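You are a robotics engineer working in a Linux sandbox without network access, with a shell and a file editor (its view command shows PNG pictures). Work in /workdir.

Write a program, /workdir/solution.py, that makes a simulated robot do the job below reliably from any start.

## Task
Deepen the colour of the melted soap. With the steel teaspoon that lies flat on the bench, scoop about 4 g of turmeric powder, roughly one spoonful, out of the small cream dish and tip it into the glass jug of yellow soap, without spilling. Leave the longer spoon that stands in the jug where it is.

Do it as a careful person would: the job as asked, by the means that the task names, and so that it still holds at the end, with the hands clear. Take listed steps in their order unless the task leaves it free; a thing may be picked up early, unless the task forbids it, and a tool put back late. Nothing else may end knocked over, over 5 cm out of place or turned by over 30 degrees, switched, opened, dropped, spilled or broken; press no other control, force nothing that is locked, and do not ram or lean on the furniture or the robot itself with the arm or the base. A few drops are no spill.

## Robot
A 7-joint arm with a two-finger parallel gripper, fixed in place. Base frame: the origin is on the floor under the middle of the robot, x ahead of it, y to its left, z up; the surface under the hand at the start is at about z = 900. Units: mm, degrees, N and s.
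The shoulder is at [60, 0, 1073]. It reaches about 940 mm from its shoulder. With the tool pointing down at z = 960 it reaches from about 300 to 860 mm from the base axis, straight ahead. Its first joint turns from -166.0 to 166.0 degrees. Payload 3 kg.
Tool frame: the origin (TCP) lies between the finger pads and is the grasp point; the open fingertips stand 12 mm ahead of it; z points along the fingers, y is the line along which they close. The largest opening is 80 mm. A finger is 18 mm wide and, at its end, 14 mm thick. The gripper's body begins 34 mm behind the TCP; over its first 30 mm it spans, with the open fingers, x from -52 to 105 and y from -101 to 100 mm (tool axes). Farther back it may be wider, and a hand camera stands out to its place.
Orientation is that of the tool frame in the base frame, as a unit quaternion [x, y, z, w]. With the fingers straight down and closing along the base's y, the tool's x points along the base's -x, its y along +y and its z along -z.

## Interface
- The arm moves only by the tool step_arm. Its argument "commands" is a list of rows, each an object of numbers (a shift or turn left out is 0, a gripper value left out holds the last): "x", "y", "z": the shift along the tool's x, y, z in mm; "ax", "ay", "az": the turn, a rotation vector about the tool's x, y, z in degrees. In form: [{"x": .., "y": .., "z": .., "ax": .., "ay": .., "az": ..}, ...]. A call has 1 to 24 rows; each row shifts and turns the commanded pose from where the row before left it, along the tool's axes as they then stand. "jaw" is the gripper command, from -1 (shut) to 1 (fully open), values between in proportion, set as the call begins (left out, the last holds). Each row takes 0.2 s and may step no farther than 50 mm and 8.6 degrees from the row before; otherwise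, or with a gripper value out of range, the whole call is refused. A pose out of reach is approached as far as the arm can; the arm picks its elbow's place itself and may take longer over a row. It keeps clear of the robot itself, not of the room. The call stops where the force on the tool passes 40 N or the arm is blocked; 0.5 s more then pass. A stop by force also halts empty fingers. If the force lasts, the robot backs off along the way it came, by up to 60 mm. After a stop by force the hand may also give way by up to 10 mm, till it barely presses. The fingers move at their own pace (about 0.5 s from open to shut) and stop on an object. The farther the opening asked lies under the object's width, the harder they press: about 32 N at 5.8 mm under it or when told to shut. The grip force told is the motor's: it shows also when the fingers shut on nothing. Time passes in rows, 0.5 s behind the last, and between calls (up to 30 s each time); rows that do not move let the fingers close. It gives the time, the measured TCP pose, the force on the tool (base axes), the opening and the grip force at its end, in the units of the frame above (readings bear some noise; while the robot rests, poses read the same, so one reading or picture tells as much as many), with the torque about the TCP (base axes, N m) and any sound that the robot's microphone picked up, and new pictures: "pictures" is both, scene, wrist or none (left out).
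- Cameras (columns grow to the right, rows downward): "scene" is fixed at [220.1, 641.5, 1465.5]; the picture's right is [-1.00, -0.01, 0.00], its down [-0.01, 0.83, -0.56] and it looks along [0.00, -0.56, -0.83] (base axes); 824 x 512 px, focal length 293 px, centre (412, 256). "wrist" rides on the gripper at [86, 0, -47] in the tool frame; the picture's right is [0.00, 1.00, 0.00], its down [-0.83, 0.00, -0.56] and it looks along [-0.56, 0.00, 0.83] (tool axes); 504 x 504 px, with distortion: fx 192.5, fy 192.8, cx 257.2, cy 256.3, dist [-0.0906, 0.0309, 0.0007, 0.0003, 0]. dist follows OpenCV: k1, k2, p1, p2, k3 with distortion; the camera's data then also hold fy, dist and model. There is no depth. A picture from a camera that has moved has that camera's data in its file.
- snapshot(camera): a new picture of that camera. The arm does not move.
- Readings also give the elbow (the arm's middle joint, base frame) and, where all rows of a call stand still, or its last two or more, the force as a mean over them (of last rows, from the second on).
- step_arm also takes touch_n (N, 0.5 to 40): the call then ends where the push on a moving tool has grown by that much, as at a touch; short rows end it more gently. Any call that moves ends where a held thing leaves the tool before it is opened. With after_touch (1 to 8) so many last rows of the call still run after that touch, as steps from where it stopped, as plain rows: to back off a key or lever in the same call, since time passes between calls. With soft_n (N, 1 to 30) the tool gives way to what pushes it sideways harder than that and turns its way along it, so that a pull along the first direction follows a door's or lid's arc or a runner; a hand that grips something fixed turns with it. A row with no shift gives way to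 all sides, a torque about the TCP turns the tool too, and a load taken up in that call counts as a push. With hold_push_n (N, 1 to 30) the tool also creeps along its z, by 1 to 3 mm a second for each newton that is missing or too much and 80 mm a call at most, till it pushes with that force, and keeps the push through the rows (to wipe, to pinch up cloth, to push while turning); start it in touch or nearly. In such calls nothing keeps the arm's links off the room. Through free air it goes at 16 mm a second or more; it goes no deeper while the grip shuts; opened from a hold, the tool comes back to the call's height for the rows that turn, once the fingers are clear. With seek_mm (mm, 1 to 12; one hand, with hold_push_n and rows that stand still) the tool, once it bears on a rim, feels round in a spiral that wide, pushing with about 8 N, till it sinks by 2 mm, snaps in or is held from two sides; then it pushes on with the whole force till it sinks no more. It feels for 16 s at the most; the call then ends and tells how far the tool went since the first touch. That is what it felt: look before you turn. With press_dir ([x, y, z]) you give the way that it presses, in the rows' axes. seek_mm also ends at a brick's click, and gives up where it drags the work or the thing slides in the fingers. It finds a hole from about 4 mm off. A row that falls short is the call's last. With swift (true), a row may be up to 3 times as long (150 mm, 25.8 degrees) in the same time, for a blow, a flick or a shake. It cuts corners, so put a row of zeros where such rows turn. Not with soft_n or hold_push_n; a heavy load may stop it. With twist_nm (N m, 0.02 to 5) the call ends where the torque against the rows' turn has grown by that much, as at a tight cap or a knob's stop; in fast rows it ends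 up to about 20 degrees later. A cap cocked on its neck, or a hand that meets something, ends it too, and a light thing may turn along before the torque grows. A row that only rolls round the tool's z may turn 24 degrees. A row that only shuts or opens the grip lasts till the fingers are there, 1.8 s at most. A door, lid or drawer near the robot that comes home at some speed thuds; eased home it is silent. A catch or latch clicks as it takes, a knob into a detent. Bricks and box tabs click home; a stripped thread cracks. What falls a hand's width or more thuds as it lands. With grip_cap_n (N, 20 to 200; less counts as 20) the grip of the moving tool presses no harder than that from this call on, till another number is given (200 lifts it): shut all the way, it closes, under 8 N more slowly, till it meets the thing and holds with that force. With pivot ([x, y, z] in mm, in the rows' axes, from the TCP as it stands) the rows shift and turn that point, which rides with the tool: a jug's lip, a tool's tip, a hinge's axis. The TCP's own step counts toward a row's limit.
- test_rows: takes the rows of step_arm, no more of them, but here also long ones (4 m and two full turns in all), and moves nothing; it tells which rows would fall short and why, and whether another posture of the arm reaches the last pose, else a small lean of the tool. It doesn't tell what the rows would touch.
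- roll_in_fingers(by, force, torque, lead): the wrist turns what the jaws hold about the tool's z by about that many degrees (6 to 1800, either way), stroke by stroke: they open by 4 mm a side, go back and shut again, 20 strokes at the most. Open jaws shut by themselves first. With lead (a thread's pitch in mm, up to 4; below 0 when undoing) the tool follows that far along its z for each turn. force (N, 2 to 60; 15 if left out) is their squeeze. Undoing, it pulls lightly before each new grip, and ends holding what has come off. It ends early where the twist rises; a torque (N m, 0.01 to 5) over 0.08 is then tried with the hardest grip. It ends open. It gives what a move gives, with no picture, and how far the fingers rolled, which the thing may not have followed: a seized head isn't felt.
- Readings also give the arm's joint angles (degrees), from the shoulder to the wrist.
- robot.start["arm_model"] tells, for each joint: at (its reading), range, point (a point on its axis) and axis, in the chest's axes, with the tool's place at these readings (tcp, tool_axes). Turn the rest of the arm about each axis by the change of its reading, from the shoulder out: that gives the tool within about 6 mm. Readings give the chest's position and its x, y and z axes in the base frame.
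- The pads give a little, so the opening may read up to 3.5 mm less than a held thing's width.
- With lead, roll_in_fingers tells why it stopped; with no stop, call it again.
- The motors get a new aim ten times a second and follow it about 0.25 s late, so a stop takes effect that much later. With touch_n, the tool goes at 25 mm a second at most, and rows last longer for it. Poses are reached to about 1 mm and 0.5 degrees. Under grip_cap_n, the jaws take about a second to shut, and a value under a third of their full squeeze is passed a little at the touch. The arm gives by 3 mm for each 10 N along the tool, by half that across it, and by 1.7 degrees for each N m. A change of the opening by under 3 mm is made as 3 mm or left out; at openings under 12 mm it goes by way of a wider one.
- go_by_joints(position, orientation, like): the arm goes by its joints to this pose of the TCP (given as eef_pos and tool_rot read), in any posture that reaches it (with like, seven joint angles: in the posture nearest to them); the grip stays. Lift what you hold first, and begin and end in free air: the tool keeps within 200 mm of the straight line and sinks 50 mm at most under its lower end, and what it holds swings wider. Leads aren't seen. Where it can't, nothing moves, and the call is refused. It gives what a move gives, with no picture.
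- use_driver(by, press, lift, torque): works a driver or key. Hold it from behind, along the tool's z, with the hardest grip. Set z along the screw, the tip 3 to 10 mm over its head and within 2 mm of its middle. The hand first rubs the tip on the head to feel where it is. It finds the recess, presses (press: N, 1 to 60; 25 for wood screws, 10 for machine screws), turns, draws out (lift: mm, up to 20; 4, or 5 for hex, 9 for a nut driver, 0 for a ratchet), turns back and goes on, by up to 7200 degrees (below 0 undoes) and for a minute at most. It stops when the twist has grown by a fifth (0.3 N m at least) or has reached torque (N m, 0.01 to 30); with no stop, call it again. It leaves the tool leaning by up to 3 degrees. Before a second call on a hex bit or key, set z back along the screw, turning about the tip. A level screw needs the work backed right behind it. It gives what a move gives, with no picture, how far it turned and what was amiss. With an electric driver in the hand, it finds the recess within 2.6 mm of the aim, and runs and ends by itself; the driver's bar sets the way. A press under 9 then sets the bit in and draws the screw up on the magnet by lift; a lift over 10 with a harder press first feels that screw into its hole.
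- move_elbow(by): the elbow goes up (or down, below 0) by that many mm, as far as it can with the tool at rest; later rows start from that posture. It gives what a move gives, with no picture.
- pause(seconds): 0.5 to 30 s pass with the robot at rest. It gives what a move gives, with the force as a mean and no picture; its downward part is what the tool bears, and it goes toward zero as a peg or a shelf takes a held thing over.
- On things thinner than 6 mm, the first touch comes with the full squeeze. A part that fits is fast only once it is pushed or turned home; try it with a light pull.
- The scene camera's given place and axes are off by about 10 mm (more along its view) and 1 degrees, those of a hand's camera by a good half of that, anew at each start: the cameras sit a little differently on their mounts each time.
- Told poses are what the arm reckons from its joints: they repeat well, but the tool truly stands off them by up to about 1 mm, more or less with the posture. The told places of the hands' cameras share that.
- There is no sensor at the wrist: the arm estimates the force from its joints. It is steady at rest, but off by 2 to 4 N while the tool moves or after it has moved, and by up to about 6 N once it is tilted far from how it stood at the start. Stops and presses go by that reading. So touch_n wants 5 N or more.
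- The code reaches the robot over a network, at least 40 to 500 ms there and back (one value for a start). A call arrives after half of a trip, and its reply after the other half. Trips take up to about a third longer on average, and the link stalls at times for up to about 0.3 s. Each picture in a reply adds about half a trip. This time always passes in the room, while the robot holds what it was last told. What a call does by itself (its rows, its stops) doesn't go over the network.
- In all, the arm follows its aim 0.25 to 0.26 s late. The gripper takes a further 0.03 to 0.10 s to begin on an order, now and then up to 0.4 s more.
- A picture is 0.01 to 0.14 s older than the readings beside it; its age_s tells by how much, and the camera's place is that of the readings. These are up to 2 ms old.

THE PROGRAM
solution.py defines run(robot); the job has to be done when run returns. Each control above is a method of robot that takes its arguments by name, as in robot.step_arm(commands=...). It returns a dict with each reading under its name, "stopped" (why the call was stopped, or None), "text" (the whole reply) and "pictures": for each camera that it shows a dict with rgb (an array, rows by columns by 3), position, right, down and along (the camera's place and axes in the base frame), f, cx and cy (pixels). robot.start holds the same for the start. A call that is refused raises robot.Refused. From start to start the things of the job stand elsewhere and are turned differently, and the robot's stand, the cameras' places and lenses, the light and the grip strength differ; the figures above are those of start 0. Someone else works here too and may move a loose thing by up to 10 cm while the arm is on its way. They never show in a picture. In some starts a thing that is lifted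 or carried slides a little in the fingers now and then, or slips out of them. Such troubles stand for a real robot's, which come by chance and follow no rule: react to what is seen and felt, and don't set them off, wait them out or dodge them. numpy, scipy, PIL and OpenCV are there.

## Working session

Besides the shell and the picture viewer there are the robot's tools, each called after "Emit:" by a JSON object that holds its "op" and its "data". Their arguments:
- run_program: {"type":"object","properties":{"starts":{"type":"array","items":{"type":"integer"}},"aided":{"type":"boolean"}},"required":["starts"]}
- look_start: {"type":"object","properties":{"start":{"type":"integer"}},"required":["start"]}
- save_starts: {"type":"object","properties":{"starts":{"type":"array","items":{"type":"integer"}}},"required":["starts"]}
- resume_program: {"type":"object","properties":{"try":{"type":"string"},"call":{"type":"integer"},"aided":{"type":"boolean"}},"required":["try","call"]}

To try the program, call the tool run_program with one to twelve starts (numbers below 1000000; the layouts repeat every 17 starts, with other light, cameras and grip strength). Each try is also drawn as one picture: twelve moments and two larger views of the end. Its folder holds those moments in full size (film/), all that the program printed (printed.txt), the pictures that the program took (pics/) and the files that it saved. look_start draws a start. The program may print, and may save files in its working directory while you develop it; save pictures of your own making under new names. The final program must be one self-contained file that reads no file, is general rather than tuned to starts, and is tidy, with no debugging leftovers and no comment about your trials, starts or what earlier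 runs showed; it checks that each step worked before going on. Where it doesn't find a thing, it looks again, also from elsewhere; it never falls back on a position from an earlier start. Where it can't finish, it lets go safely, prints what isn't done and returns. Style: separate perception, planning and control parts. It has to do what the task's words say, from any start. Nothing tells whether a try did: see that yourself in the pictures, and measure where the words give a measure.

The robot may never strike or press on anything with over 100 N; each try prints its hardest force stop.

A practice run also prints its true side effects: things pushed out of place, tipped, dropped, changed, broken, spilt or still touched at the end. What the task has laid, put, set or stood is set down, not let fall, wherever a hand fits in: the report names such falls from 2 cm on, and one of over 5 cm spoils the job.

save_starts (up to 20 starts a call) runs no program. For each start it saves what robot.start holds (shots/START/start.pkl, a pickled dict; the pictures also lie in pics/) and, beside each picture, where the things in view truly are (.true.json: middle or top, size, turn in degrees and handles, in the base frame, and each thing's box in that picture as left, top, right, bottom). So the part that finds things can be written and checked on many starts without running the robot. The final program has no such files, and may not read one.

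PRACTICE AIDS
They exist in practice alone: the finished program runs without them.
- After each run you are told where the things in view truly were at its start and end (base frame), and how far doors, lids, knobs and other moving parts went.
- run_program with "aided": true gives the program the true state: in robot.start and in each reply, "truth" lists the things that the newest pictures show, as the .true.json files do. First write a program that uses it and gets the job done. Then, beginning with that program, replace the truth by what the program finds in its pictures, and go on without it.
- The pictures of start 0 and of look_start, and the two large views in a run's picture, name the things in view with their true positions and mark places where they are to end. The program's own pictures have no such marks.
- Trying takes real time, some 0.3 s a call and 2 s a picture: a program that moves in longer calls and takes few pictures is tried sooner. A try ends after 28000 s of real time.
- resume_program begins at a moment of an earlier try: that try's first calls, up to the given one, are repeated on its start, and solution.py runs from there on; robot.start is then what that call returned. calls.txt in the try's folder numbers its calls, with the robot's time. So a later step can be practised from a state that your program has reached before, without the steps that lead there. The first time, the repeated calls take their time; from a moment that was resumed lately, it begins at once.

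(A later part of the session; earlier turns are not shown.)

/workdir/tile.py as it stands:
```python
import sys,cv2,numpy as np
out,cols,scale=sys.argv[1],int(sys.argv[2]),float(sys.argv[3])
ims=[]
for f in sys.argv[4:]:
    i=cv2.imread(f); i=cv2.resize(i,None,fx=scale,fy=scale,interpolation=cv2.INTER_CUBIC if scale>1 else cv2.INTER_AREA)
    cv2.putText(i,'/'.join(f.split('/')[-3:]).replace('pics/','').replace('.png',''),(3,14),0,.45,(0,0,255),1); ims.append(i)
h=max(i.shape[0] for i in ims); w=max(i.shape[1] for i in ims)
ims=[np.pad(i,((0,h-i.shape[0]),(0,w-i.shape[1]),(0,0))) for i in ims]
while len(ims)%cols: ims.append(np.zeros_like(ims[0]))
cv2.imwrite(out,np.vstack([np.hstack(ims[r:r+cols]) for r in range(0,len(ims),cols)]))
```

View /workdir/v/a.png

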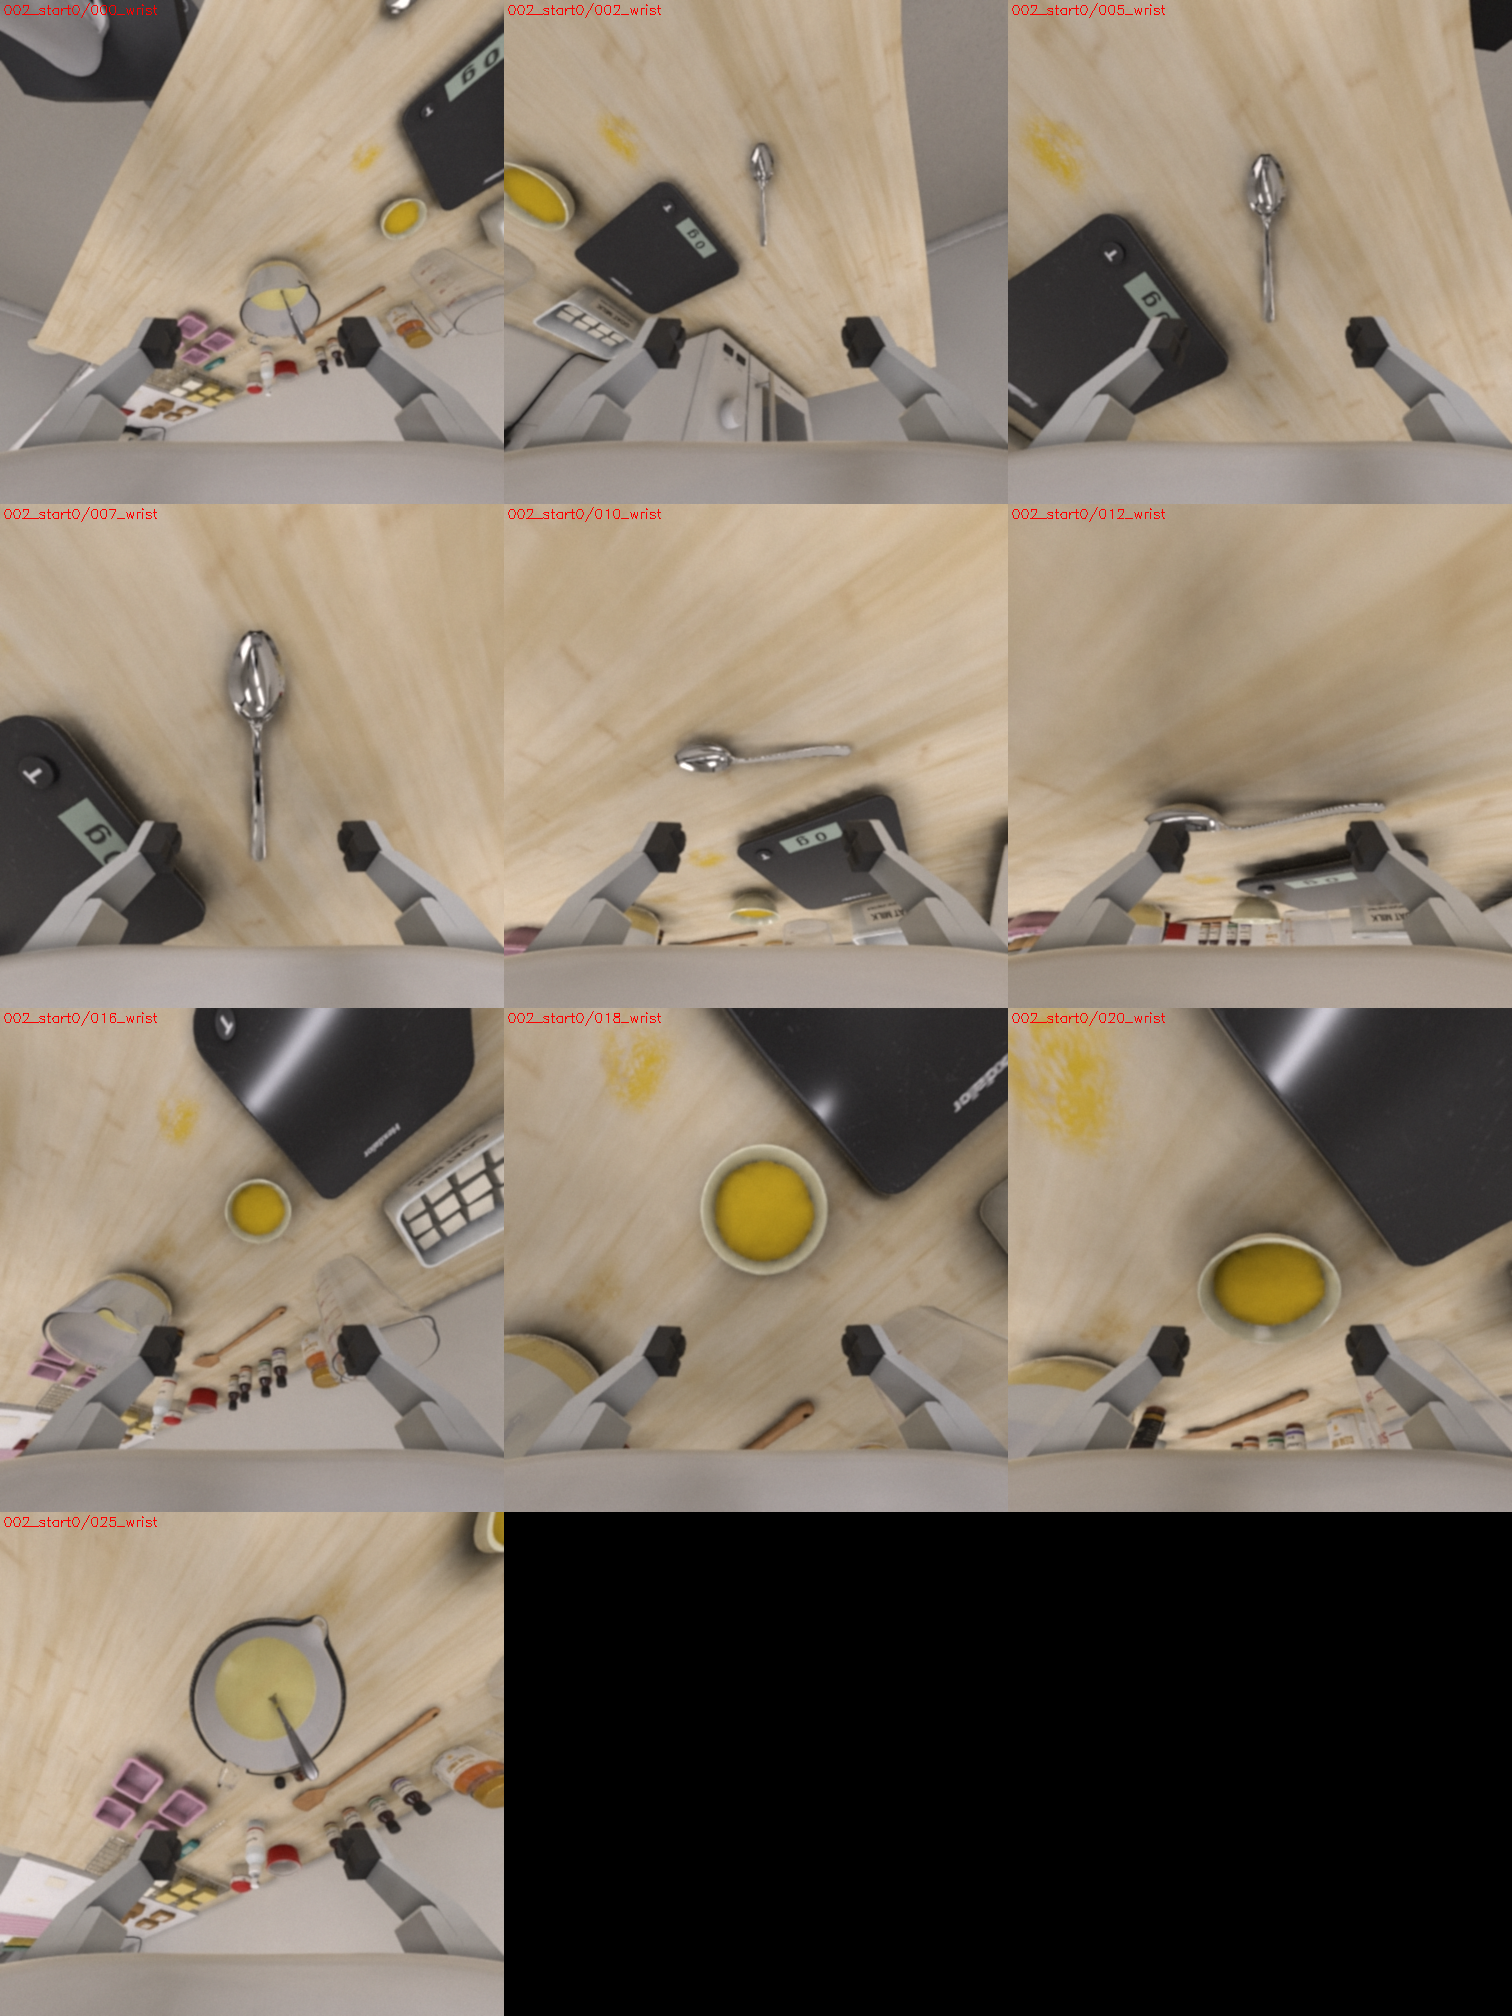

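```bash
cd /workdir; cat > dev.py <<'E'
import numpy as np,cv2,pickle,json
from scipy.spatial.transform import Rotation as Rot
np.set_printoptions(precision=2,suppress=True,linewidth=200)
def proj(c,P):
    P=np.asarray(P,float); d=P-np.asarray(c['position'])
    z=d@np.asarray(c['along']); x=d@np.asarray(c['right'])/z; y=d@np.asarray(c['down'])/z
    if 'dist' in c:
        k1,k2,p1,p2,k3=c['dist']; r2=x*x+y*y; g=1+k1*r2+k2*r2*r2+k3*r2**3
        x,y=x*g+2*p1*x*y+p2*(r2+2*x*x),y*g+p1*(r2+2*y*y)+2*p2*x*y
    return np.stack([c['f']*x+c['cx'],c.get('fy',c['f'])*y+c['cy']],-1)
def rect(c,o,u,v,ur,vr,res):
    a=np.arange(ur[0],ur[1],res); b=np.arange(vr[1],vr[0],-res)
    P=np.asarray(o)+a[None,:,None]*np.asarray(u)+b[:,None,None]*np.asarray(v)
    q=proj(c,P).astype(np.float32)
    im=cv2.remap(np.ascontiguousarray(c['rgb'][:,:,::-1]),q[...,0],q[...,1],cv2.INTER_CUBIC)
    return im
def grid(im,ur,vr,res,step=10):
    im=im.copy()
    for a in range(int(np.ceil(ur[0]/step))*step,int(ur[1]),step):
        for b in range(int(np.ceil(vr[0]/step))*step,int(vr[1]),step):
            cv2.drawMarker(im,(int((a-ur[0])/res),int((vr[1]-b)/res)),(0,0,255) if a and b else (255,0,0),cv2.MARKER_CROSS,5)
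    return im
def load(png):
    c=json.load(open(png.replace('.png','.json'))); c['rgb']=cv2.imread(png)[:,:,::-1].copy(); return c
E
cat > m1.py <<'E'
from dev import *
h=np.radians(-75); d=np.array([np.cos(h),np.sin(h),0]); n=np.array([-d[1],d[0],0]); o=np.array([92,574,900.])
ims=[]
ur=(-90,90); vr=(-25,25)
for k in (10,12):
    c=load(f'runs/002_start0/pics/{k:03d}_wrist.png')
    ims.append(grid(rect(c,o,d,[0,0,1],ur,vr,.125),ur,vr,.125))
for k in (5,7):
    c=load(f'runs/002_start0/pics/{k:03d}_wrist.png')
    ims.append(grid(rect(c,o+[0,0,9],d,n,ur,vr,.125),ur,vr,.125))
cv2.imwrite('v/a.png',np.vstack(ims))
ims=[]
for z in (932,922):
  row=[]
  for k in (16,18,20):
    c=load(f'runs/002_start0/pics/{k:03d}_wrist.png')
    row.append(grid(rect(c,[373,630,z],[1,0,0],[0,1,0],(-50,50),(-50,50),.2),(-50,50),(-50,50),.2))
  ims.append(np.hstack(row))
cv2.imwrite('v/b.png',np.vstack(ims))
E
python3 m1.py
```

```text
(no output)
```

View /workdir/v/a.png

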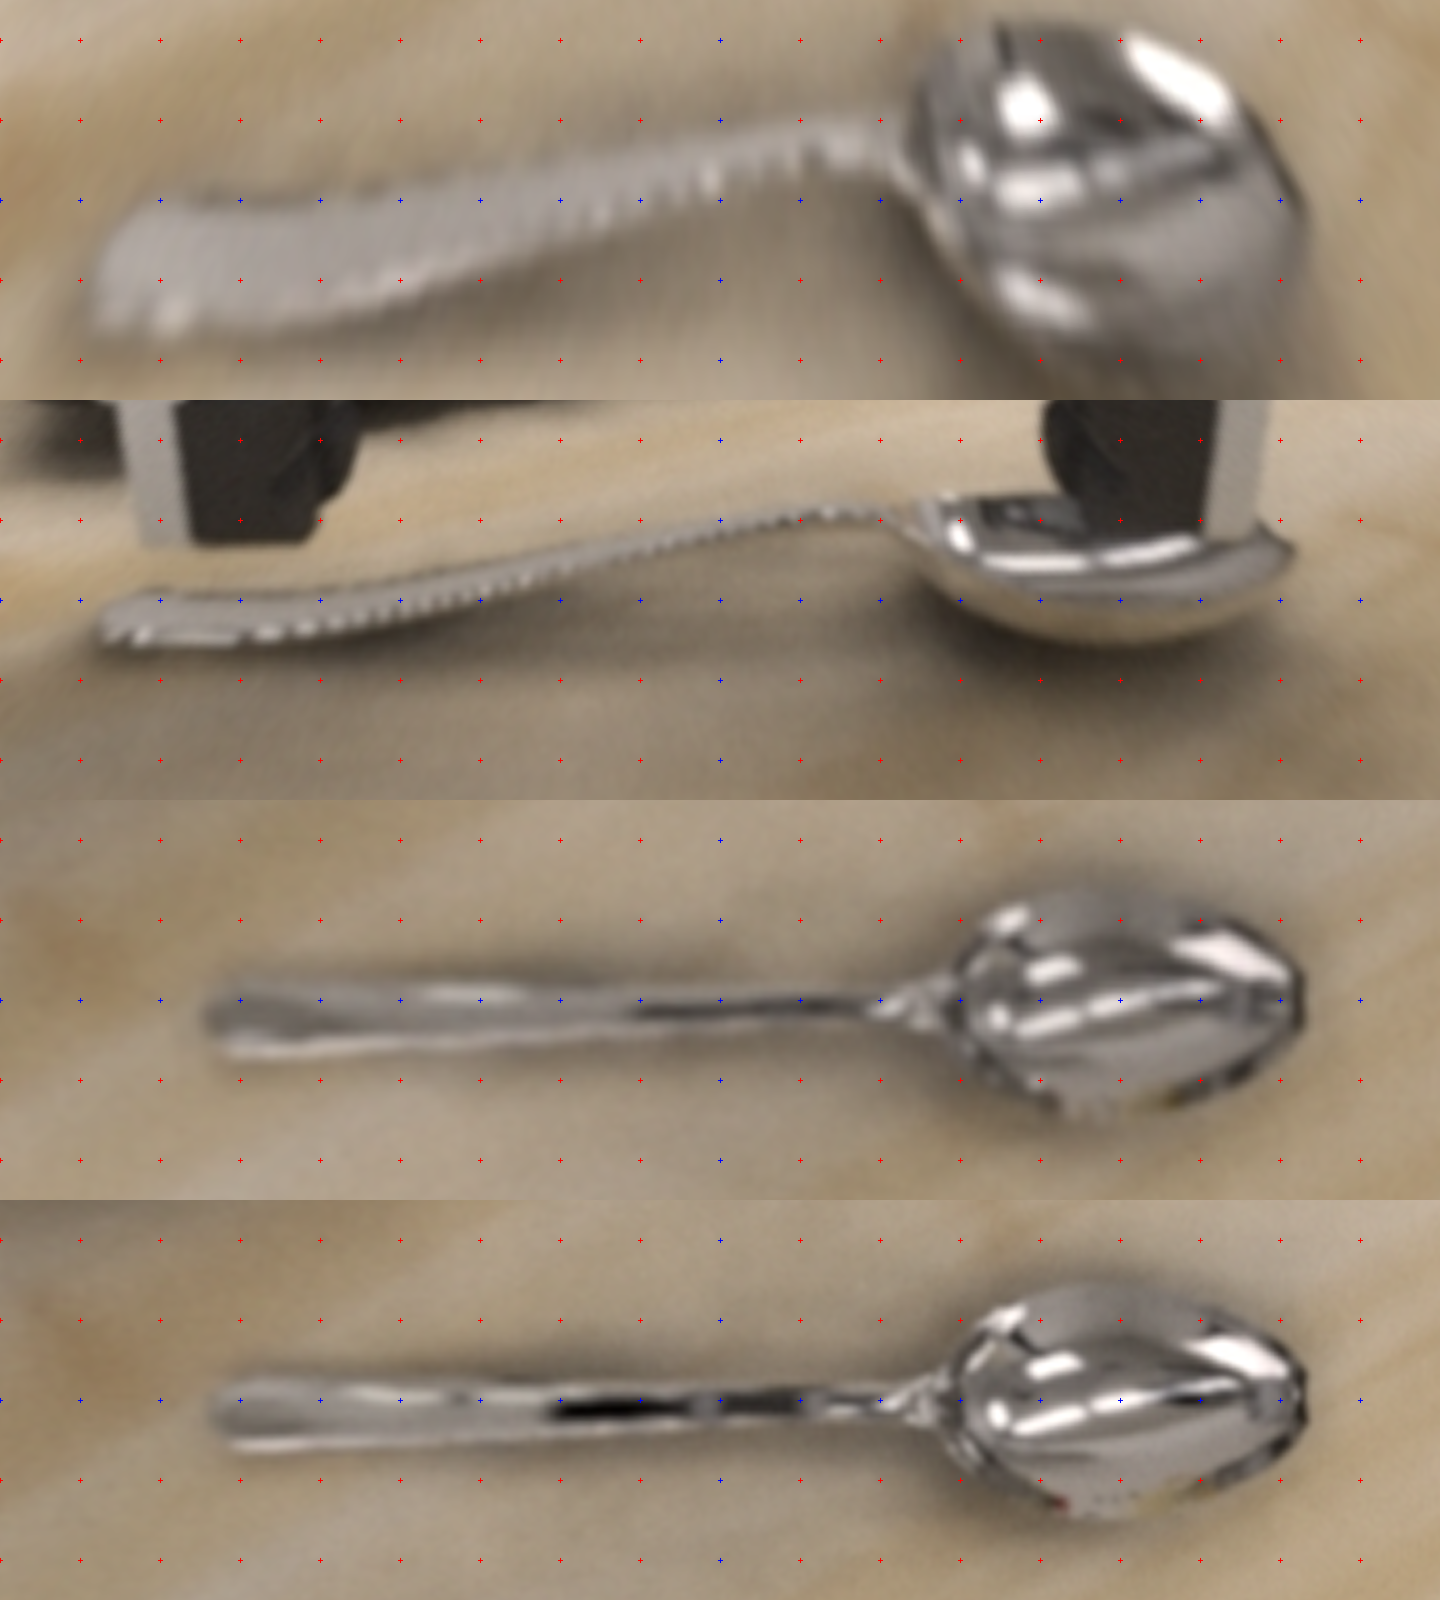

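View /workdir/v/b.png

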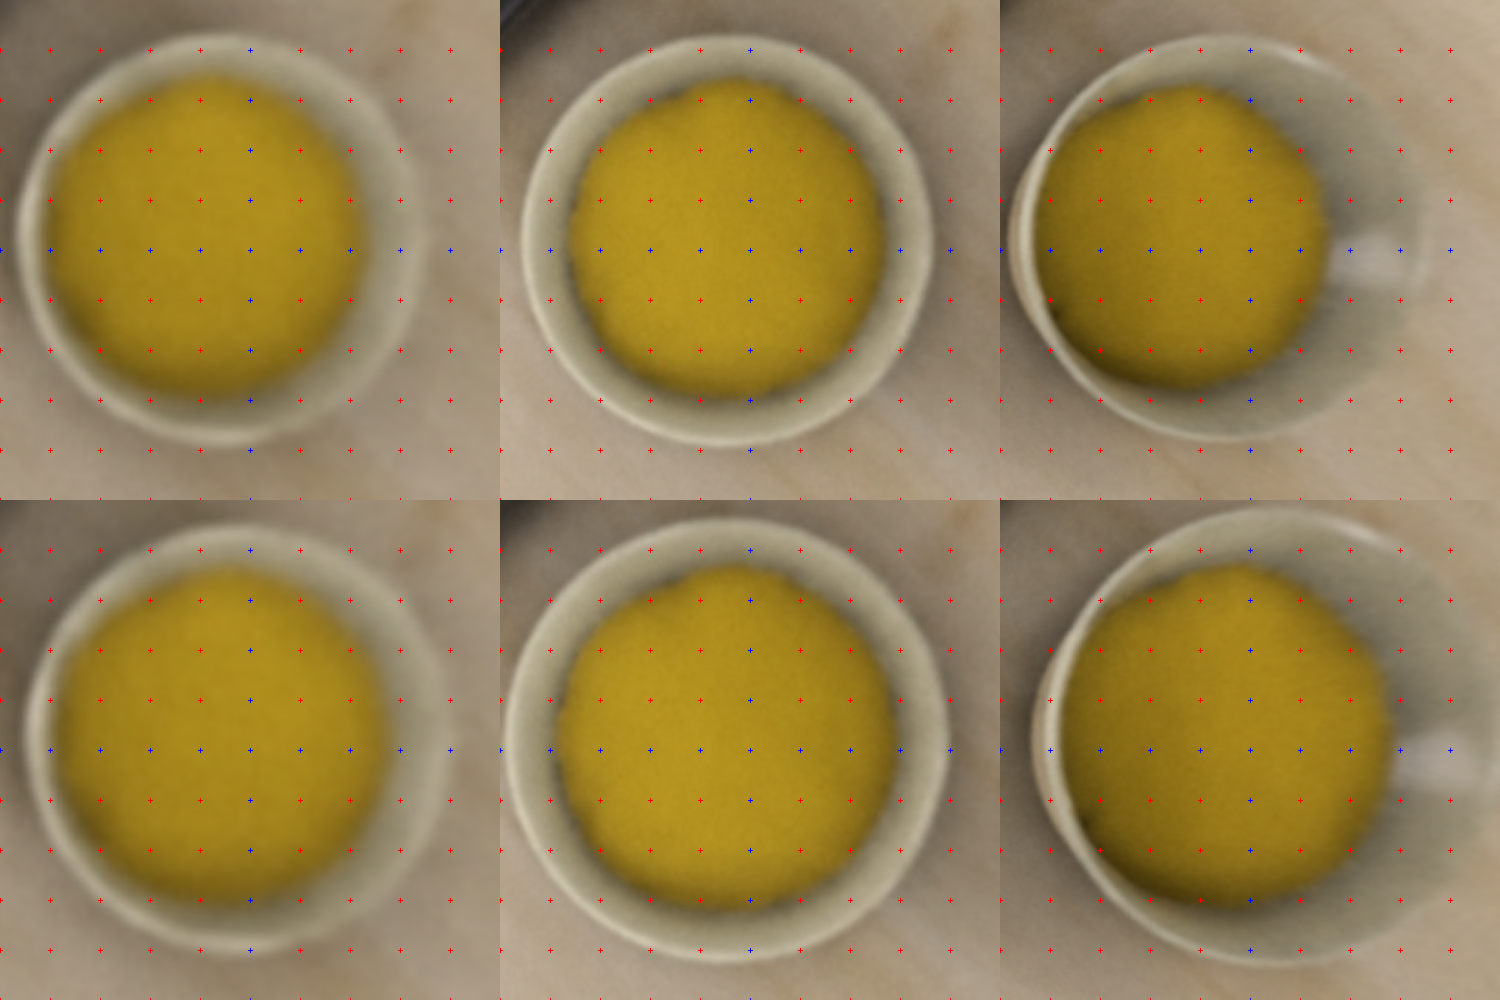

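```bash
cd /workdir; cat > base.py <<'E'
import numpy as np, pickle, json
from scipy.spatial.transform import Rotation as Rot
np.set_printoptions(precision=2,suppress=True,linewidth=200)
def pose(p,R=np.eye(3)):
    T=np.eye(4); T[:3,:3]=R; T[:3,3]=p; return T
def rot(axis,deg): return Rot.from_euler(axis,deg,degrees=True).as_matrix()
def frame(heading, lean):
    h=np.radians(heading); a=np.radians(lean)
    d=np.array([np.cos(h),np.sin(h),0]); up=np.array([0,0,1.])
    z=d*np.sin(a)-up*np.cos(a); x=d*np.cos(a)+up*np.sin(a)
    return np.column_stack([x,np.cross(z,x),z])
inv=np.linalg.inv
class Arm:
    def __init__(s,robot):
        s.robot=robot; s.last=robot.start; s.n=0
    @property
    def T(s): return pose(s.last['eef_pos'],Rot.from_quat(s.last['tool_rot']).as_matrix())
    def follow(s,Ts,step=30,turn=7,**kw):
        if isinstance(Ts,np.ndarray): Ts=[Ts]
        cur=s.T; pts=[]
        for T in Ts:
            rv=Rot.from_matrix(cur[:3,:3].T@T[:3,:3]).as_rotvec(); d=T[:3,3]-cur[:3,3]
            n=int(max(1,np.ceil(np.linalg.norm(d)/step),np.ceil(np.degrees(np.linalg.norm(rv))/turn)))
            pts+=[pose(cur[:3,3]+d*i/n,cur[:3,:3]@Rot.from_rotvec(rv*i/n).as_matrix()) for i in range(1,n+1)]
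            cur=T
        for k in range(0,len(pts),24):
            cur=s.T; rows=[]
            for T in pts[k:k+24]:
                D=inv(cur)@T; a=np.degrees(Rot.from_matrix(D[:3,:3]).as_rotvec()); cur=T
                rows.append(dict(x=D[0,3],y=D[1,3],z=D[2,3],ax=a[0],ay=a[1],az=a[2]))
            s.last=s.robot.step_arm(commands=rows,**kw)
            if s.last['stopped']: print(s.last['text']); break
        D=inv(Ts[-1])@s.T
        print('goto',Ts[-1][:3,3],'err',s.T[:3,3]-Ts[-1][:3,3],np.degrees(Rot.from_matrix(D[:3,:3]).as_rotvec()),s.last['stopped'],s.last['joint angles'],s.last['t'],s.last['force'],s.last['opening'],s.last['finger_force'])
    def jaw(s,j,**kw):
        s.last=s.robot.step_arm(commands=[{}]*3,jaw=j,**kw); print('jaw',s.last['opening'],s.last['finger_force'],s.last['eef_pos'],s.last['force'])
    def snap(s,cam='wrist',show=('teaspoon','small dish')):
        r=s.robot.snapshot(camera=cam)
        pickle.dump((s.last,r),open(f'snap{s.n}.pkl','wb')); s.n+=1
        for t in r.get('truth',[]):
            if t['name'] in show: print('   ',t)
        return r
E
cat base.py > solution.py; cat >> solution.py <<'E'
def run(robot):
    A=Arm(robot)
    T={t['name']:t for t in robot.start['truth']}
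    sp=T['teaspoon']; c=np.array(sp['centre']); c[2]=900
    S0=pose(c,rot('z',sp['yaw']))
    LEAN=20
    G=pose([-20-12*np.sin(np.radians(LEAN)),0,15.5],frame(0,LEAN))
    up=lambda z: pose([0,0,z])
    A.follow(up(150)@S0@G,jaw=-0.3)
    for i in range(3): A.follow(up(20)@S0@G)
    A.last=robot.pause(seconds=1); print(A.last['eef_pos'])
    A.snap()
    A.follow(S0@G,step=5); A.snap()
    A.jaw(-1); A.snap()
    A.follow(up(100)@S0@G,step=15); A.snap()
    dish=np.array(T['small dish']['centre']); dish[2]=900
    H=-30
    D=pose(dish,rot('z',H))
    TIP=np.array([70,0,10.])
    def at(F,x,z,pitch): return F@pose([x,0,z],rot('y',pitch))@pose(-TIP)@G
    A.follow(at(D,-5,100,0)); A.snap()
    A.follow(at(D,-12,35,45)); A.snap()
    A.follow([at(D,-5,22,45),at(D,5,12,42)],step=3,turn=2); A.snap()
    A.follow([at(D,15,11,33),at(D,22,15,22)],step=3,turn=2); A.snap()
    A.follow([at(D,26,24,10),at(D,26,36,0),at(D,24,50,-3)],step=3,turn=2); A.snap()
    A.snap('scene')
    A.follow(at(D,24,150,-3),step=10); A.snap()
    jug=np.array(T['glass measuring jug']['centre']); jug[2]=900
    J=pose(jug+[-40,10,0],rot('z',-55))
    A.follow(at(J,15,150,-3),step=10,turn=3); A.snap(); A.snap('scene')
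    A.follow(at(J,10,110,20),step=10,turn=3); A.snap()
    A.follow(at(J,5,90,40),step=10,turn=3); A.snap()
    A.follow(at(J,0,80,55),step=10,turn=3); A.snap()
    A.follow(at(J,0,80,70),step=10,turn=3); A.snap(show=('teaspoon','small dish','glass measuring jug'))
    A.follow(at(J,15,160,0)); A.snap()
    A.follow(up(150)@S0@G)
    A.follow(up(1)@S0@G,step=10); A.jaw(-.3)
    A.follow(up(150)@S0@G); A.snap()
E
```

```text
(no output)
```

Emit:
{"op": "run_program", "data": {"starts": [0], "aided": true}}

```text
start 0: the program ran to its end; ended at 77 s after 44 calls; force stops 0; side effects: none; picture: runs/003_start0/film.png
truly, at the start (base frame, mm): teaspoon middle [92.0, 574.0, 907.0], turned -75.0 degrees; small dish middle [373.0, 630.0, 916.0], turned 153.0 degrees; glass measuring jug middle [558.0, 390.0, 954.0], turned 151.0 degrees; stirring spoon middle [567.0, 425.0, 965.0], turned -147.0 degrees; kitchen scale tare button middle [208.0, 604.0, 919.0], slid to -0.0 (shut 0.0, open 2.0); lemongrass oil bottle middle [645.0, 450.0, 939.0], turned -35.0 degrees
truly, at the end (base frame, mm): teaspoon middle [95.0, 581.0, 907.0], turned -75.0 degrees; small dish middle [373.0, 630.0, 916.0], turned 153.0 degrees; glass measuring jug middle [558.0, 390.0, 954.0], turned 151.0 degrees; kitchen scale tare button middle [208.0, 604.0, 919.0], slid to -0.0 (shut 0.0, open 2.0); kitchen scale middle [230.0, 704.0, 909.0], turned -45.0 degrees; microwave start button middle [86.0, 864.0, 946.0], slid to -0.0 (shut 0.0, open 2.0); cube of soap base middle [365.0, 873.0, 916.0], turned -42.0 degrees; soap base tub middle [354.0, 884.0, 925.0], turned -45.0 degrees; cube of soap base middle [388.0, 850.0, 916.0], turned -51.0 degrees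; cube of soap base middle [343.0, 896.0, 916.0], turned -38.0 degrees; cube of soap base middle [320.0, 918.0, 916.0], turned -37.0 degrees; cube of soap base middle [388.0, 895.0, 916.0], turned -38.0 degrees; cube of soap base middle [365.0, 917.0, 916.0], turned -49.0 degrees; cube of soap base middle [410.0, 872.0, 916.0], turned -38.0 degrees
truly, parts that move: kitchen scale tare button slides from 0 (shut) to 2 (open) mm: -0 at the start, -0 to -0 on the way, -0 at the end; microwave time dial turns from 0 (shut) to 330 (open) degrees: 0 at the start, 0 to 0 on the way, 0 at the end; spray button slides from 0 (shut) to 6 (open) mm: -0 at the start, -0 to -0 on the way, -0 at the end; microwave start button slides from 0 (shut) to 2 (open) mm: -0 at the start, -0 to -0 on the way, -0 at the end
.0, 'tilt': 0, 'foot_top_z': [900.0, 932.0]}
goto [ 489.62  440.52 1060.24] err [0.28 0.08 0.26] [-0.07  0.27  0.09] None [24.0, 12.3, 14.0, 108.1, 36.0, 63.3, -104.9] 57.1 [-2.3, -0.1, -1.4] 0.0 23.5
    {'name': 'teaspoon', 'centre': [93.0, 580.0, 907.0], 'size': [140.0, 29.0, 14.0], 'yaw': -75.0, 'tilt': 13, 'foot_top_z': [897.0, 918.0], 'handles': [[88.0, 599.0, 907.0]]}
    {'name': 'small dish', 'centre': [373.0, 630.0, 916.0], 'size': [81.0, 81.0, 32.0], 'yaw': 153.0, 'tilt': 0, 'foot_top_z': [900.0, 932.0]}
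goto [ 502.5   422.13 1070.31] err [-0.1  -0.43  0.29] [ 0.07 -0.17  0.08] None [21.4, 14.0, 10.0, 107.3, 50.8, 72.5, -116.0] 59.9 [-1.2, -0.2, 2.0] 0.0 22.9
    {'name': 'teaspoon', 'centre': [93.0, 580.0, 907.0], 'size': [140.0, 29.0, 14.0], 'yaw': -75.0, 'tilt': 13, 'foot_top_z': [897.0, 918.0], 'handles': [[88.0, 599.0, 907.0]]}
    {'name': 'small dish', 'centre': [373.0, 630.0, 916.0], 'size': [81.0, 81.0, 32.0], 'yaw': 153.0, 'tilt': 0, 'foot_top_z': [900.0, 932.0]}
    {'name': 'glass measuring jug', 'centre': [558.0, 390.0, 954.0], 'size': [220.0, 159.0, 109.0], 'yaw': 151.0, 'tilt': 0, 'foot_top_z': [900.0, 1009.0], 'handles': [[649.0, 341.0, 966.0]]}
goto [ 472.63  464.8  1065.5 ] err [ 0.77 -0.4   0.4 ] [ 0.09  0.09 -0.09] None [46.1, 16.9, 8.7, 96.8, -22.3, 74.6, -62.9] 63.6 [1.8, -0.1, -2.8] 0.0 23.4
    {'name': 'teaspoon', 'centre': [93.0, 580.0, 907.0], 'size': [140.0, 29.0, 14.0], 'yaw': -75.0, 'tilt': 13, 'foot_top_z': [897.0, 918.0], 'handles': [[88.0, 599.0, 907.0]]}
    {'name': 'small dish', 'centre': [373.0, 630.0, 916.0], 'size': [81.0, 81.0, 32.0], 'yaw': 153.0, 'tilt': 0, 'foot_top_z': [900.0, 932.0]}
goto [  85.76  597.28 1065.5 ] err [-1.26  0.12 -0.4 ] [0.15 0.07 0.  ] None [72.2, 22.9, 21.2, 87.2, -12.3, 91.2, -9.9] 68.0 [2.4, -0.3, -1.1] 0.0 23.4
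goto [ 85.76 597.28 916.5 ] err [-0.56  1.02  6.  ] [-0.22 -0.07 -0.14] None [71.7, 30.9, 20.5, 97.0, -15.3, 74.2, -7.0] 71.9 [1.7, -5.6, 13.7] 0.0 23.1
jaw 28.1 0.0 [85.1, 598.7, 922.9] [1.9, -0.9, -0.8]
goto [  85.76  597.28 1065.5 ] err [ 0.14 -0.58 -6.7 ] [ 0.16  0.06 -0.07] None [70.9, 23.1, 22.6, 88.1, -12.8, 90.4, -9.7] 76.4 [2.0, 0.1, -1.6] 28.1 0.0
    {'name': 'teaspoon', 'centre': [95.0, 581.0, 907.0], 'size': [140.0, 29.0, 14.0], 'yaw': -75.0, 'tilt': 13, 'foot_top_z': [897.0, 918.0], 'handles': [[89.0, 600.0, 907.0]]}
    {'name': 'small dish', 'centre': [373.0, 630.0, 916.0], 'size': [81.0, 81.0, 32.0], 'yaw': 153.0, 'tilt': 0, 'foot_top_z': [900.0, 932.0]}
```

```bash
cd /workdir; cut -c1-200 runs/003_start0/printed.txt | grep -v "small dish" | head -40; python3 tile.py v/a.png 3 1 $(ls runs/003_start0/pics/*wrist.png | sed -n 2,7p)
```

```text
goto [  85.76  597.28 1065.5 ] err [ 0.04 -0.08  0.3 ] [ 0.12  0.13 -0.33] None [72.0, 22.8, 21.2, 87.3, -12.2, 91.2, -10.4] 4.0 [2.3, -0.4, -1.8] 28.4 0.0
goto [ 85.76 597.28 935.5 ] err [ 0.34  0.62 -0.3 ] [-0.11 -0.22  0.3 ] None [73.8, 29.3, 18.0, 96.9, -13.7, 75.0, -7.7] 5.9 [1.4, -0.7, -1.1] 28.4 0.0
goto [ 85.76 597.28 935.5 ] err [-0.56 -0.58 -0.4 ] [-0.16  0.19 -0.22] None [73.8, 29.4, 18.1, 96.8, -13.8, 75.6, -8.1] 7.1 [4.0, -0.9, -0.6] 28.4 0.0
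goto [ 85.76 597.28 935.5 ] err [ 0.44  0.42 -0.3 ] [ 0.5  -0.06 -0.01] None [73.9, 29.2, 18.0, 97.0, -14.3, 75.0, -7.7] 8.2 [2.5, -0.2, -2.0] 28.4 0.1
[86.2, 597.6, 935.2]
    {'name': 'teaspoon', 'centre': [92.0, 574.0, 907.0], 'size': [140.0, 29.0, 14.0], 'yaw': -75.0, 'tilt': 0, 'foot_top_z': [900.0, 914.0], 'handles': [[87.0, 593.0, 907.0]]}
goto [ 85.76 597.28 915.5 ] err [-0.36 -0.68 -0.1 ] [-0.12 -0.2   0.37] None [73.8, 30.6, 17.9, 97.9, -14.3, 72.8, -7.2] 12.5 [1.6, -0.3, -2.0] 28.4 0.0
    {'name': 'teaspoon', 'centre': [92.0, 574.0, 907.0], 'size': [140.0, 29.0, 14.0], 'yaw': -75.0, 'tilt': 0, 'foot_top_z': [900.0, 914.0], 'handles': [[87.0, 593.0, 907.0]]}
jaw 6.3 32.3 [85.4, 596.7, 915.7] [1.5, -0.5, -2.1]
    {'name': 'teaspoon', 'centre': [92.0, 574.0, 907.0], 'size': [140.0, 29.0, 14.0], 'yaw': -75.0, 'tilt': 0, 'foot_top_z': [900.0, 914.0], 'handles': [[87.0, 593.0, 907.0]]}
t: 17.2
eef_pos: [86.1, 597.8, 971.1]
tool_rot: [0.78, -0.602, 0.137, 0.107]
force: [2.0, -2.1, -1.3]
ft_torque: [0.2, 0.33, 0.0]
opening: 0.0
finger_force: 22.6
joint angles: [73.2, 27.0, 18.9, 95.0, -13.0, 79.4, -8.4]
elbow: [95.9, 212.2, 1319.2]
joints allow a turn about the tool's z of: [130.0, -220.0]
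chest position: [0.2, 0.1, 1073.0]
chest axes: [[1.0, 0.0, 0.0], [0.0, 1.0, 0.0], [0.0, 0.0, 1.0]]
stopped in row 4: the held thing left the tool; the commanded pose is now the measured one
goto [  85.76  597.28 1015.5 ] err [  0.34   0.52 -44.4 ] [-0.22  0.01  0.28] stopped in row 4: the held thing left the tool; the commanded pose is now the measured one [73.2, 27.0, 18.9, 95.0, -13.0,
    {'name': 'teaspoon', 'centre': [93.0, 580.0, 907.0], 'size': [140.0, 29.0, 14.0], 'yaw': -75.0, 'tilt': 13, 'foot_top_z': [897.0, 918.0], 'handles': [[88.0, 599.0, 907.0]]}
goto [ 287.17  679.55 1005.5 ] err [ 0.13  0.05 -0.4 ] [-0.37 -0.21 -0.3 ] None [64.1, 39.5, 17.9, 71.9, -30.5, 79.1, -63.1] 20.4 [1.2, 0.7, -1.6] 0.0 23.1
    {'name': 'teaspoon', 'centre': [93.0, 580.0, 907.0], 'size': [140.0, 29.0, 14.0], 'yaw': -75.0, 'tilt': 13, 'foot_top_z': [897.0, 918.0], 'handles': [[88.0, 599.0, 907.0]]}
goto [ 308.35  667.33 1005.43] err [-0.05  0.07  0.77] [ 0.69  0.04 -0.23] None [36.8, 36.0, 35.2, 86.8, 5.7, 59.1, -87.0] 23.3 [-1.5, -0.8, 1.5] 0.0 23.3
    {'name': 'teaspoon', 'centre': [93.0, 580.0, 907.0], 'size': [140.0, 29.0, 14.0], 'yaw': -75.0, 'tilt': 13, 'foot_top_z': [897.0, 918.0], 'handles': [[88.0, 599.0, 907.0]]}
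goto [319.95 660.63 979.06] err [-0.15 -0.33  0.24] [0.1  0.02 0.09] None [37.7, 37.2, 33.2, 87.5, 3.0, 58.0, -86.4] 27.0 [0.9, -1.3, -0.2] 0.0 23.1
    {'name': 'teaspoon', 'centre': [93.0, 580.0, 907.0], 'size': [140.0, 29.0, 14.0], 'yaw': -75.0, 'tilt': 13, 'foot_top_z': [897.0, 918.0], 'handles': [[88.0, 599.0, 907.0]]}
goto [318.27 661.6  955.35] err [ 0.03  0.   -0.55] [-0.43 -0.02 -0.2 ] None [49.6, 37.6, 24.0, 84.7, -14.2, 61.1, -74.1] 30.8 [0.0, -1.1, -0.7] 0.0 22.8
    {'name': 'teaspoon', 'centre': [93.0, 580.0, 907.0], 'size': [140.0, 29.0, 14.0], 'yaw': -75.0, 'tilt': 13, 'foot_top_z': [897.0, 918.0], 'handles': [[88.0, 599.0, 907.0]]}
goto [312.15 665.13 950.57] err [ 0.65  0.27 -0.07] [0.04 0.03 0.18] None [64.2, 40.7, 14.4, 77.7, -33.2, 72.6, -61.0] 35.6 [3.1, -1.4, -2.1] 0.0 22.8
    {'name': 'teaspoon', 'centre': [93.0, 580.0, 907.0], 'size': [140.0, 29.0, 14.0], 'yaw': -75.0, 'tilt': 13, 'foot_top_z': [897.0, 918.0], 'handles': [[88.0, 599.0, 907.0]]}
    {'name': 'teaspoon', 'centre': [93.0, 580.0, 907.0], 'size': [140.0, 29.0, 14.0], 'yaw': -75.0, 'tilt': 13, 'foot_top_z': [897.0, 918.0], 'handles': [[88.0, 599.0, 907.0]]}
goto [ 312.15  665.13 1050.57] err [-0.85  0.27 -0.07] [0.1  0.15 0.08] None [64.6, 36.3, 15.6, 70.6, -31.3, 83.0, -65.7] 40.0 [2.3, -1.1, -2.2] 0.0 23.5
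    {'name': 'teaspoon', 'centre': [93.0, 580.0, 907.0], 'size': [140.0, 29.0, 14.0], 'yaw': -75.0, 'tilt': 13, 'foot_top_z': [897.0, 918.0], 'handles': [[88.0, 599.0, 907.0]]}
goto [ 472.54  464.93 1050.57] err [-0.14 -0.13 -0.17] [-0.27  0.    0.11] None [46.9, 18.5, 8.8, 96.9, -25.1, 75.0, -60.6] 47.7 [2.4, -0.5, -1.5] 0.0 23.8
    {'name': 'teaspoon', 'centre': [93.0, 580.0, 907.0], 'size': [140.0, 29.0, 14.0], 'yaw': -75.0, 'tilt': 13, 'foot_top_z': [897.0, 918.0], 'handles': [[88.0, 599.0, 907.0]]}
```

View /workdir/v/a.png

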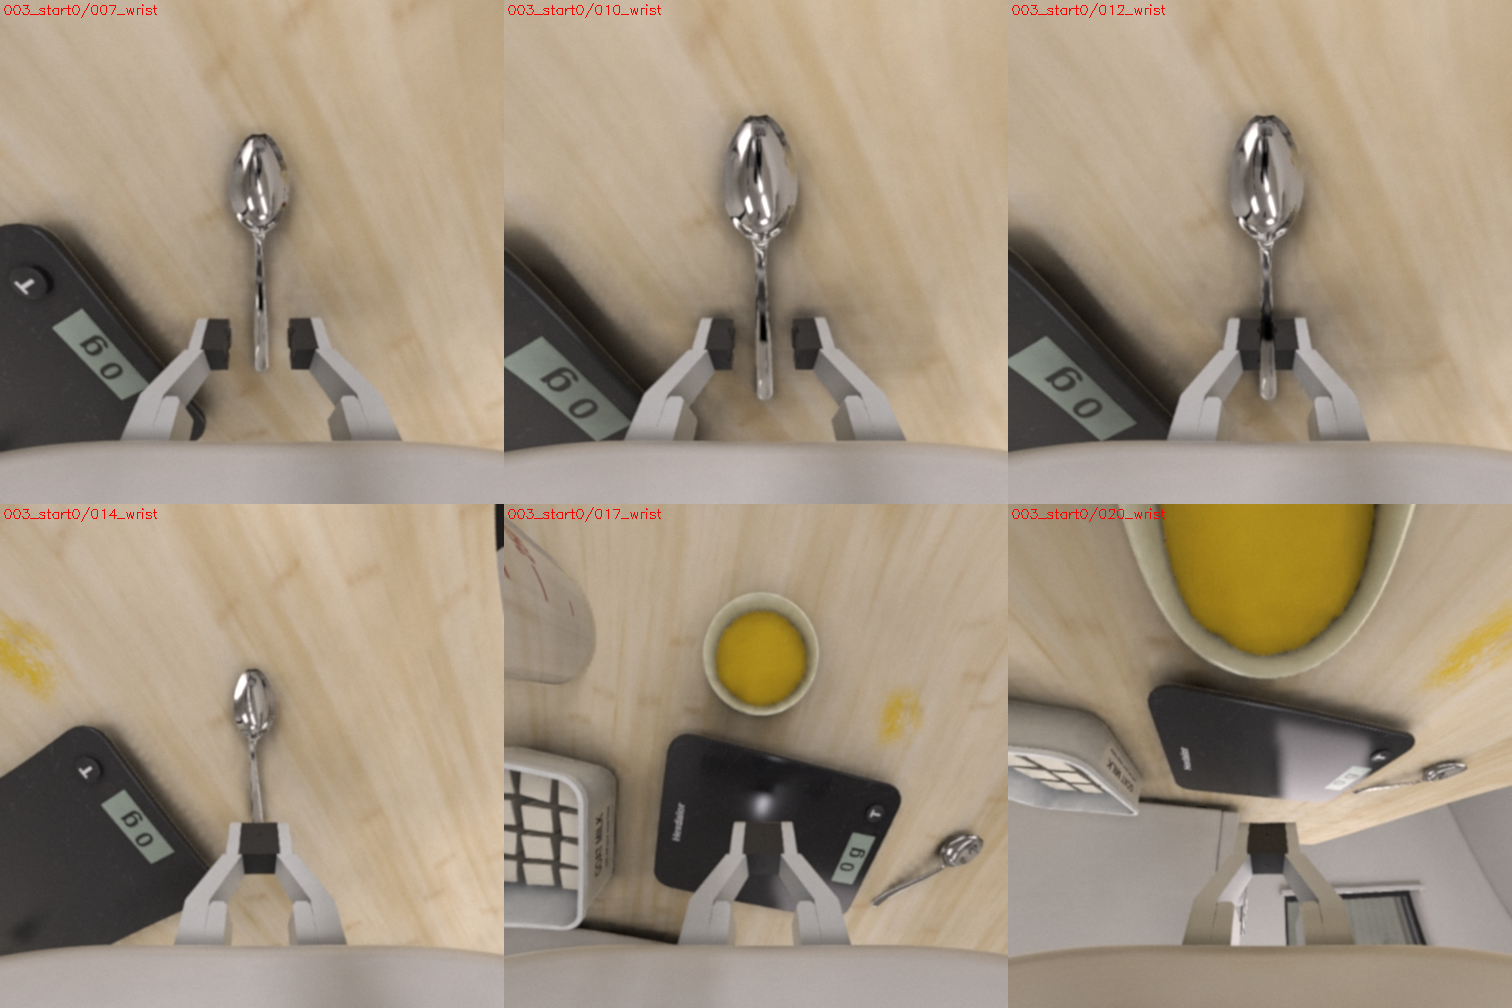

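```bash
cd /workdir; python3 - <<'E'
s=open('base.py').read()
s=s.replace("s.robot=robot; s.last=robot.start; s.n=0","s.robot=robot; s.last=robot.start; s.n=0; s.cmd=s.T")
s=s.replace("cur=s.T; pts=[]","cur=s.cmd; pts=[]").replace("cur=s.T; rows=[]","cur=s.cmd; rows=[]")
s=s.replace("if s.last['stopped']: print(s.last['text']); break","s.cmd=cur\n            if s.last['stopped']: s.cmd=s.T; break")
open('base.py','w').write(s)
E
cat base.py > solution.py; cat >> solution.py <<'E'
def run(robot):
    A=Arm(robot)
    T={t['name']:t for t in robot.start['truth']}
    sp=T['teaspoon']
    up=lambda z: pose([0,0,z])
    first=True
    for LEAN,X in [(0,-10),(10,-10),(0,-20),(10,-20),(20,-10),(20,-20),(10,-30)]:
        print('=====',LEAN,X)
        c=np.array(sp['centre']); c[2]=900
        S0=pose(c,rot('z',sp['yaw']))
        a=np.radians(LEAN)
        G=pose([X-6*np.sin(a),0,12*np.cos(a)+9*np.sin(a)+.7],frame(0,LEAN))
        if first: A.follow(up(150)@S0@G,jaw=-0.3); first=False
        A.follow(up(20)@S0@G)
        A.follow(S0@G,step=5)
        A.jaw(-1)
        A.follow(up(18)@S0@G,step=6); A.snap(show=('teaspoon',))
        if A.last['opening']>1:
            A.follow(up(0)@S0@G,step=6)
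        A.jaw(-.3)
        A.follow(up(30)@S0@G)
        r=A.snap(show=('teaspoon',))
        sp=[t for t in r['truth'] if t['name']=='teaspoon'][0]
E
python3 - <<'E'
import cv2,numpy as np
a=cv2.imread('/workdir/runs/003_start0/pics/010_wrist.png')[290:410,170:350]
b=cv2.imread('/workdir/runs/003_start0/pics/012_wrist.png')[290:410,170:350]
c=cv2.imread('/workdir/runs/002_start0/pics/005_wrist.png')[290:410,290:470]
im=np.vstack([a,b,c]); im=(255*(im/255.)**.55).astype(np.uint8)
cv2.imwrite('/workdir/v/b.png',cv2.resize(im,None,fx=4,fy=4,interpolation=cv2.INTER_CUBIC))
E
```

```text
(no output)
```

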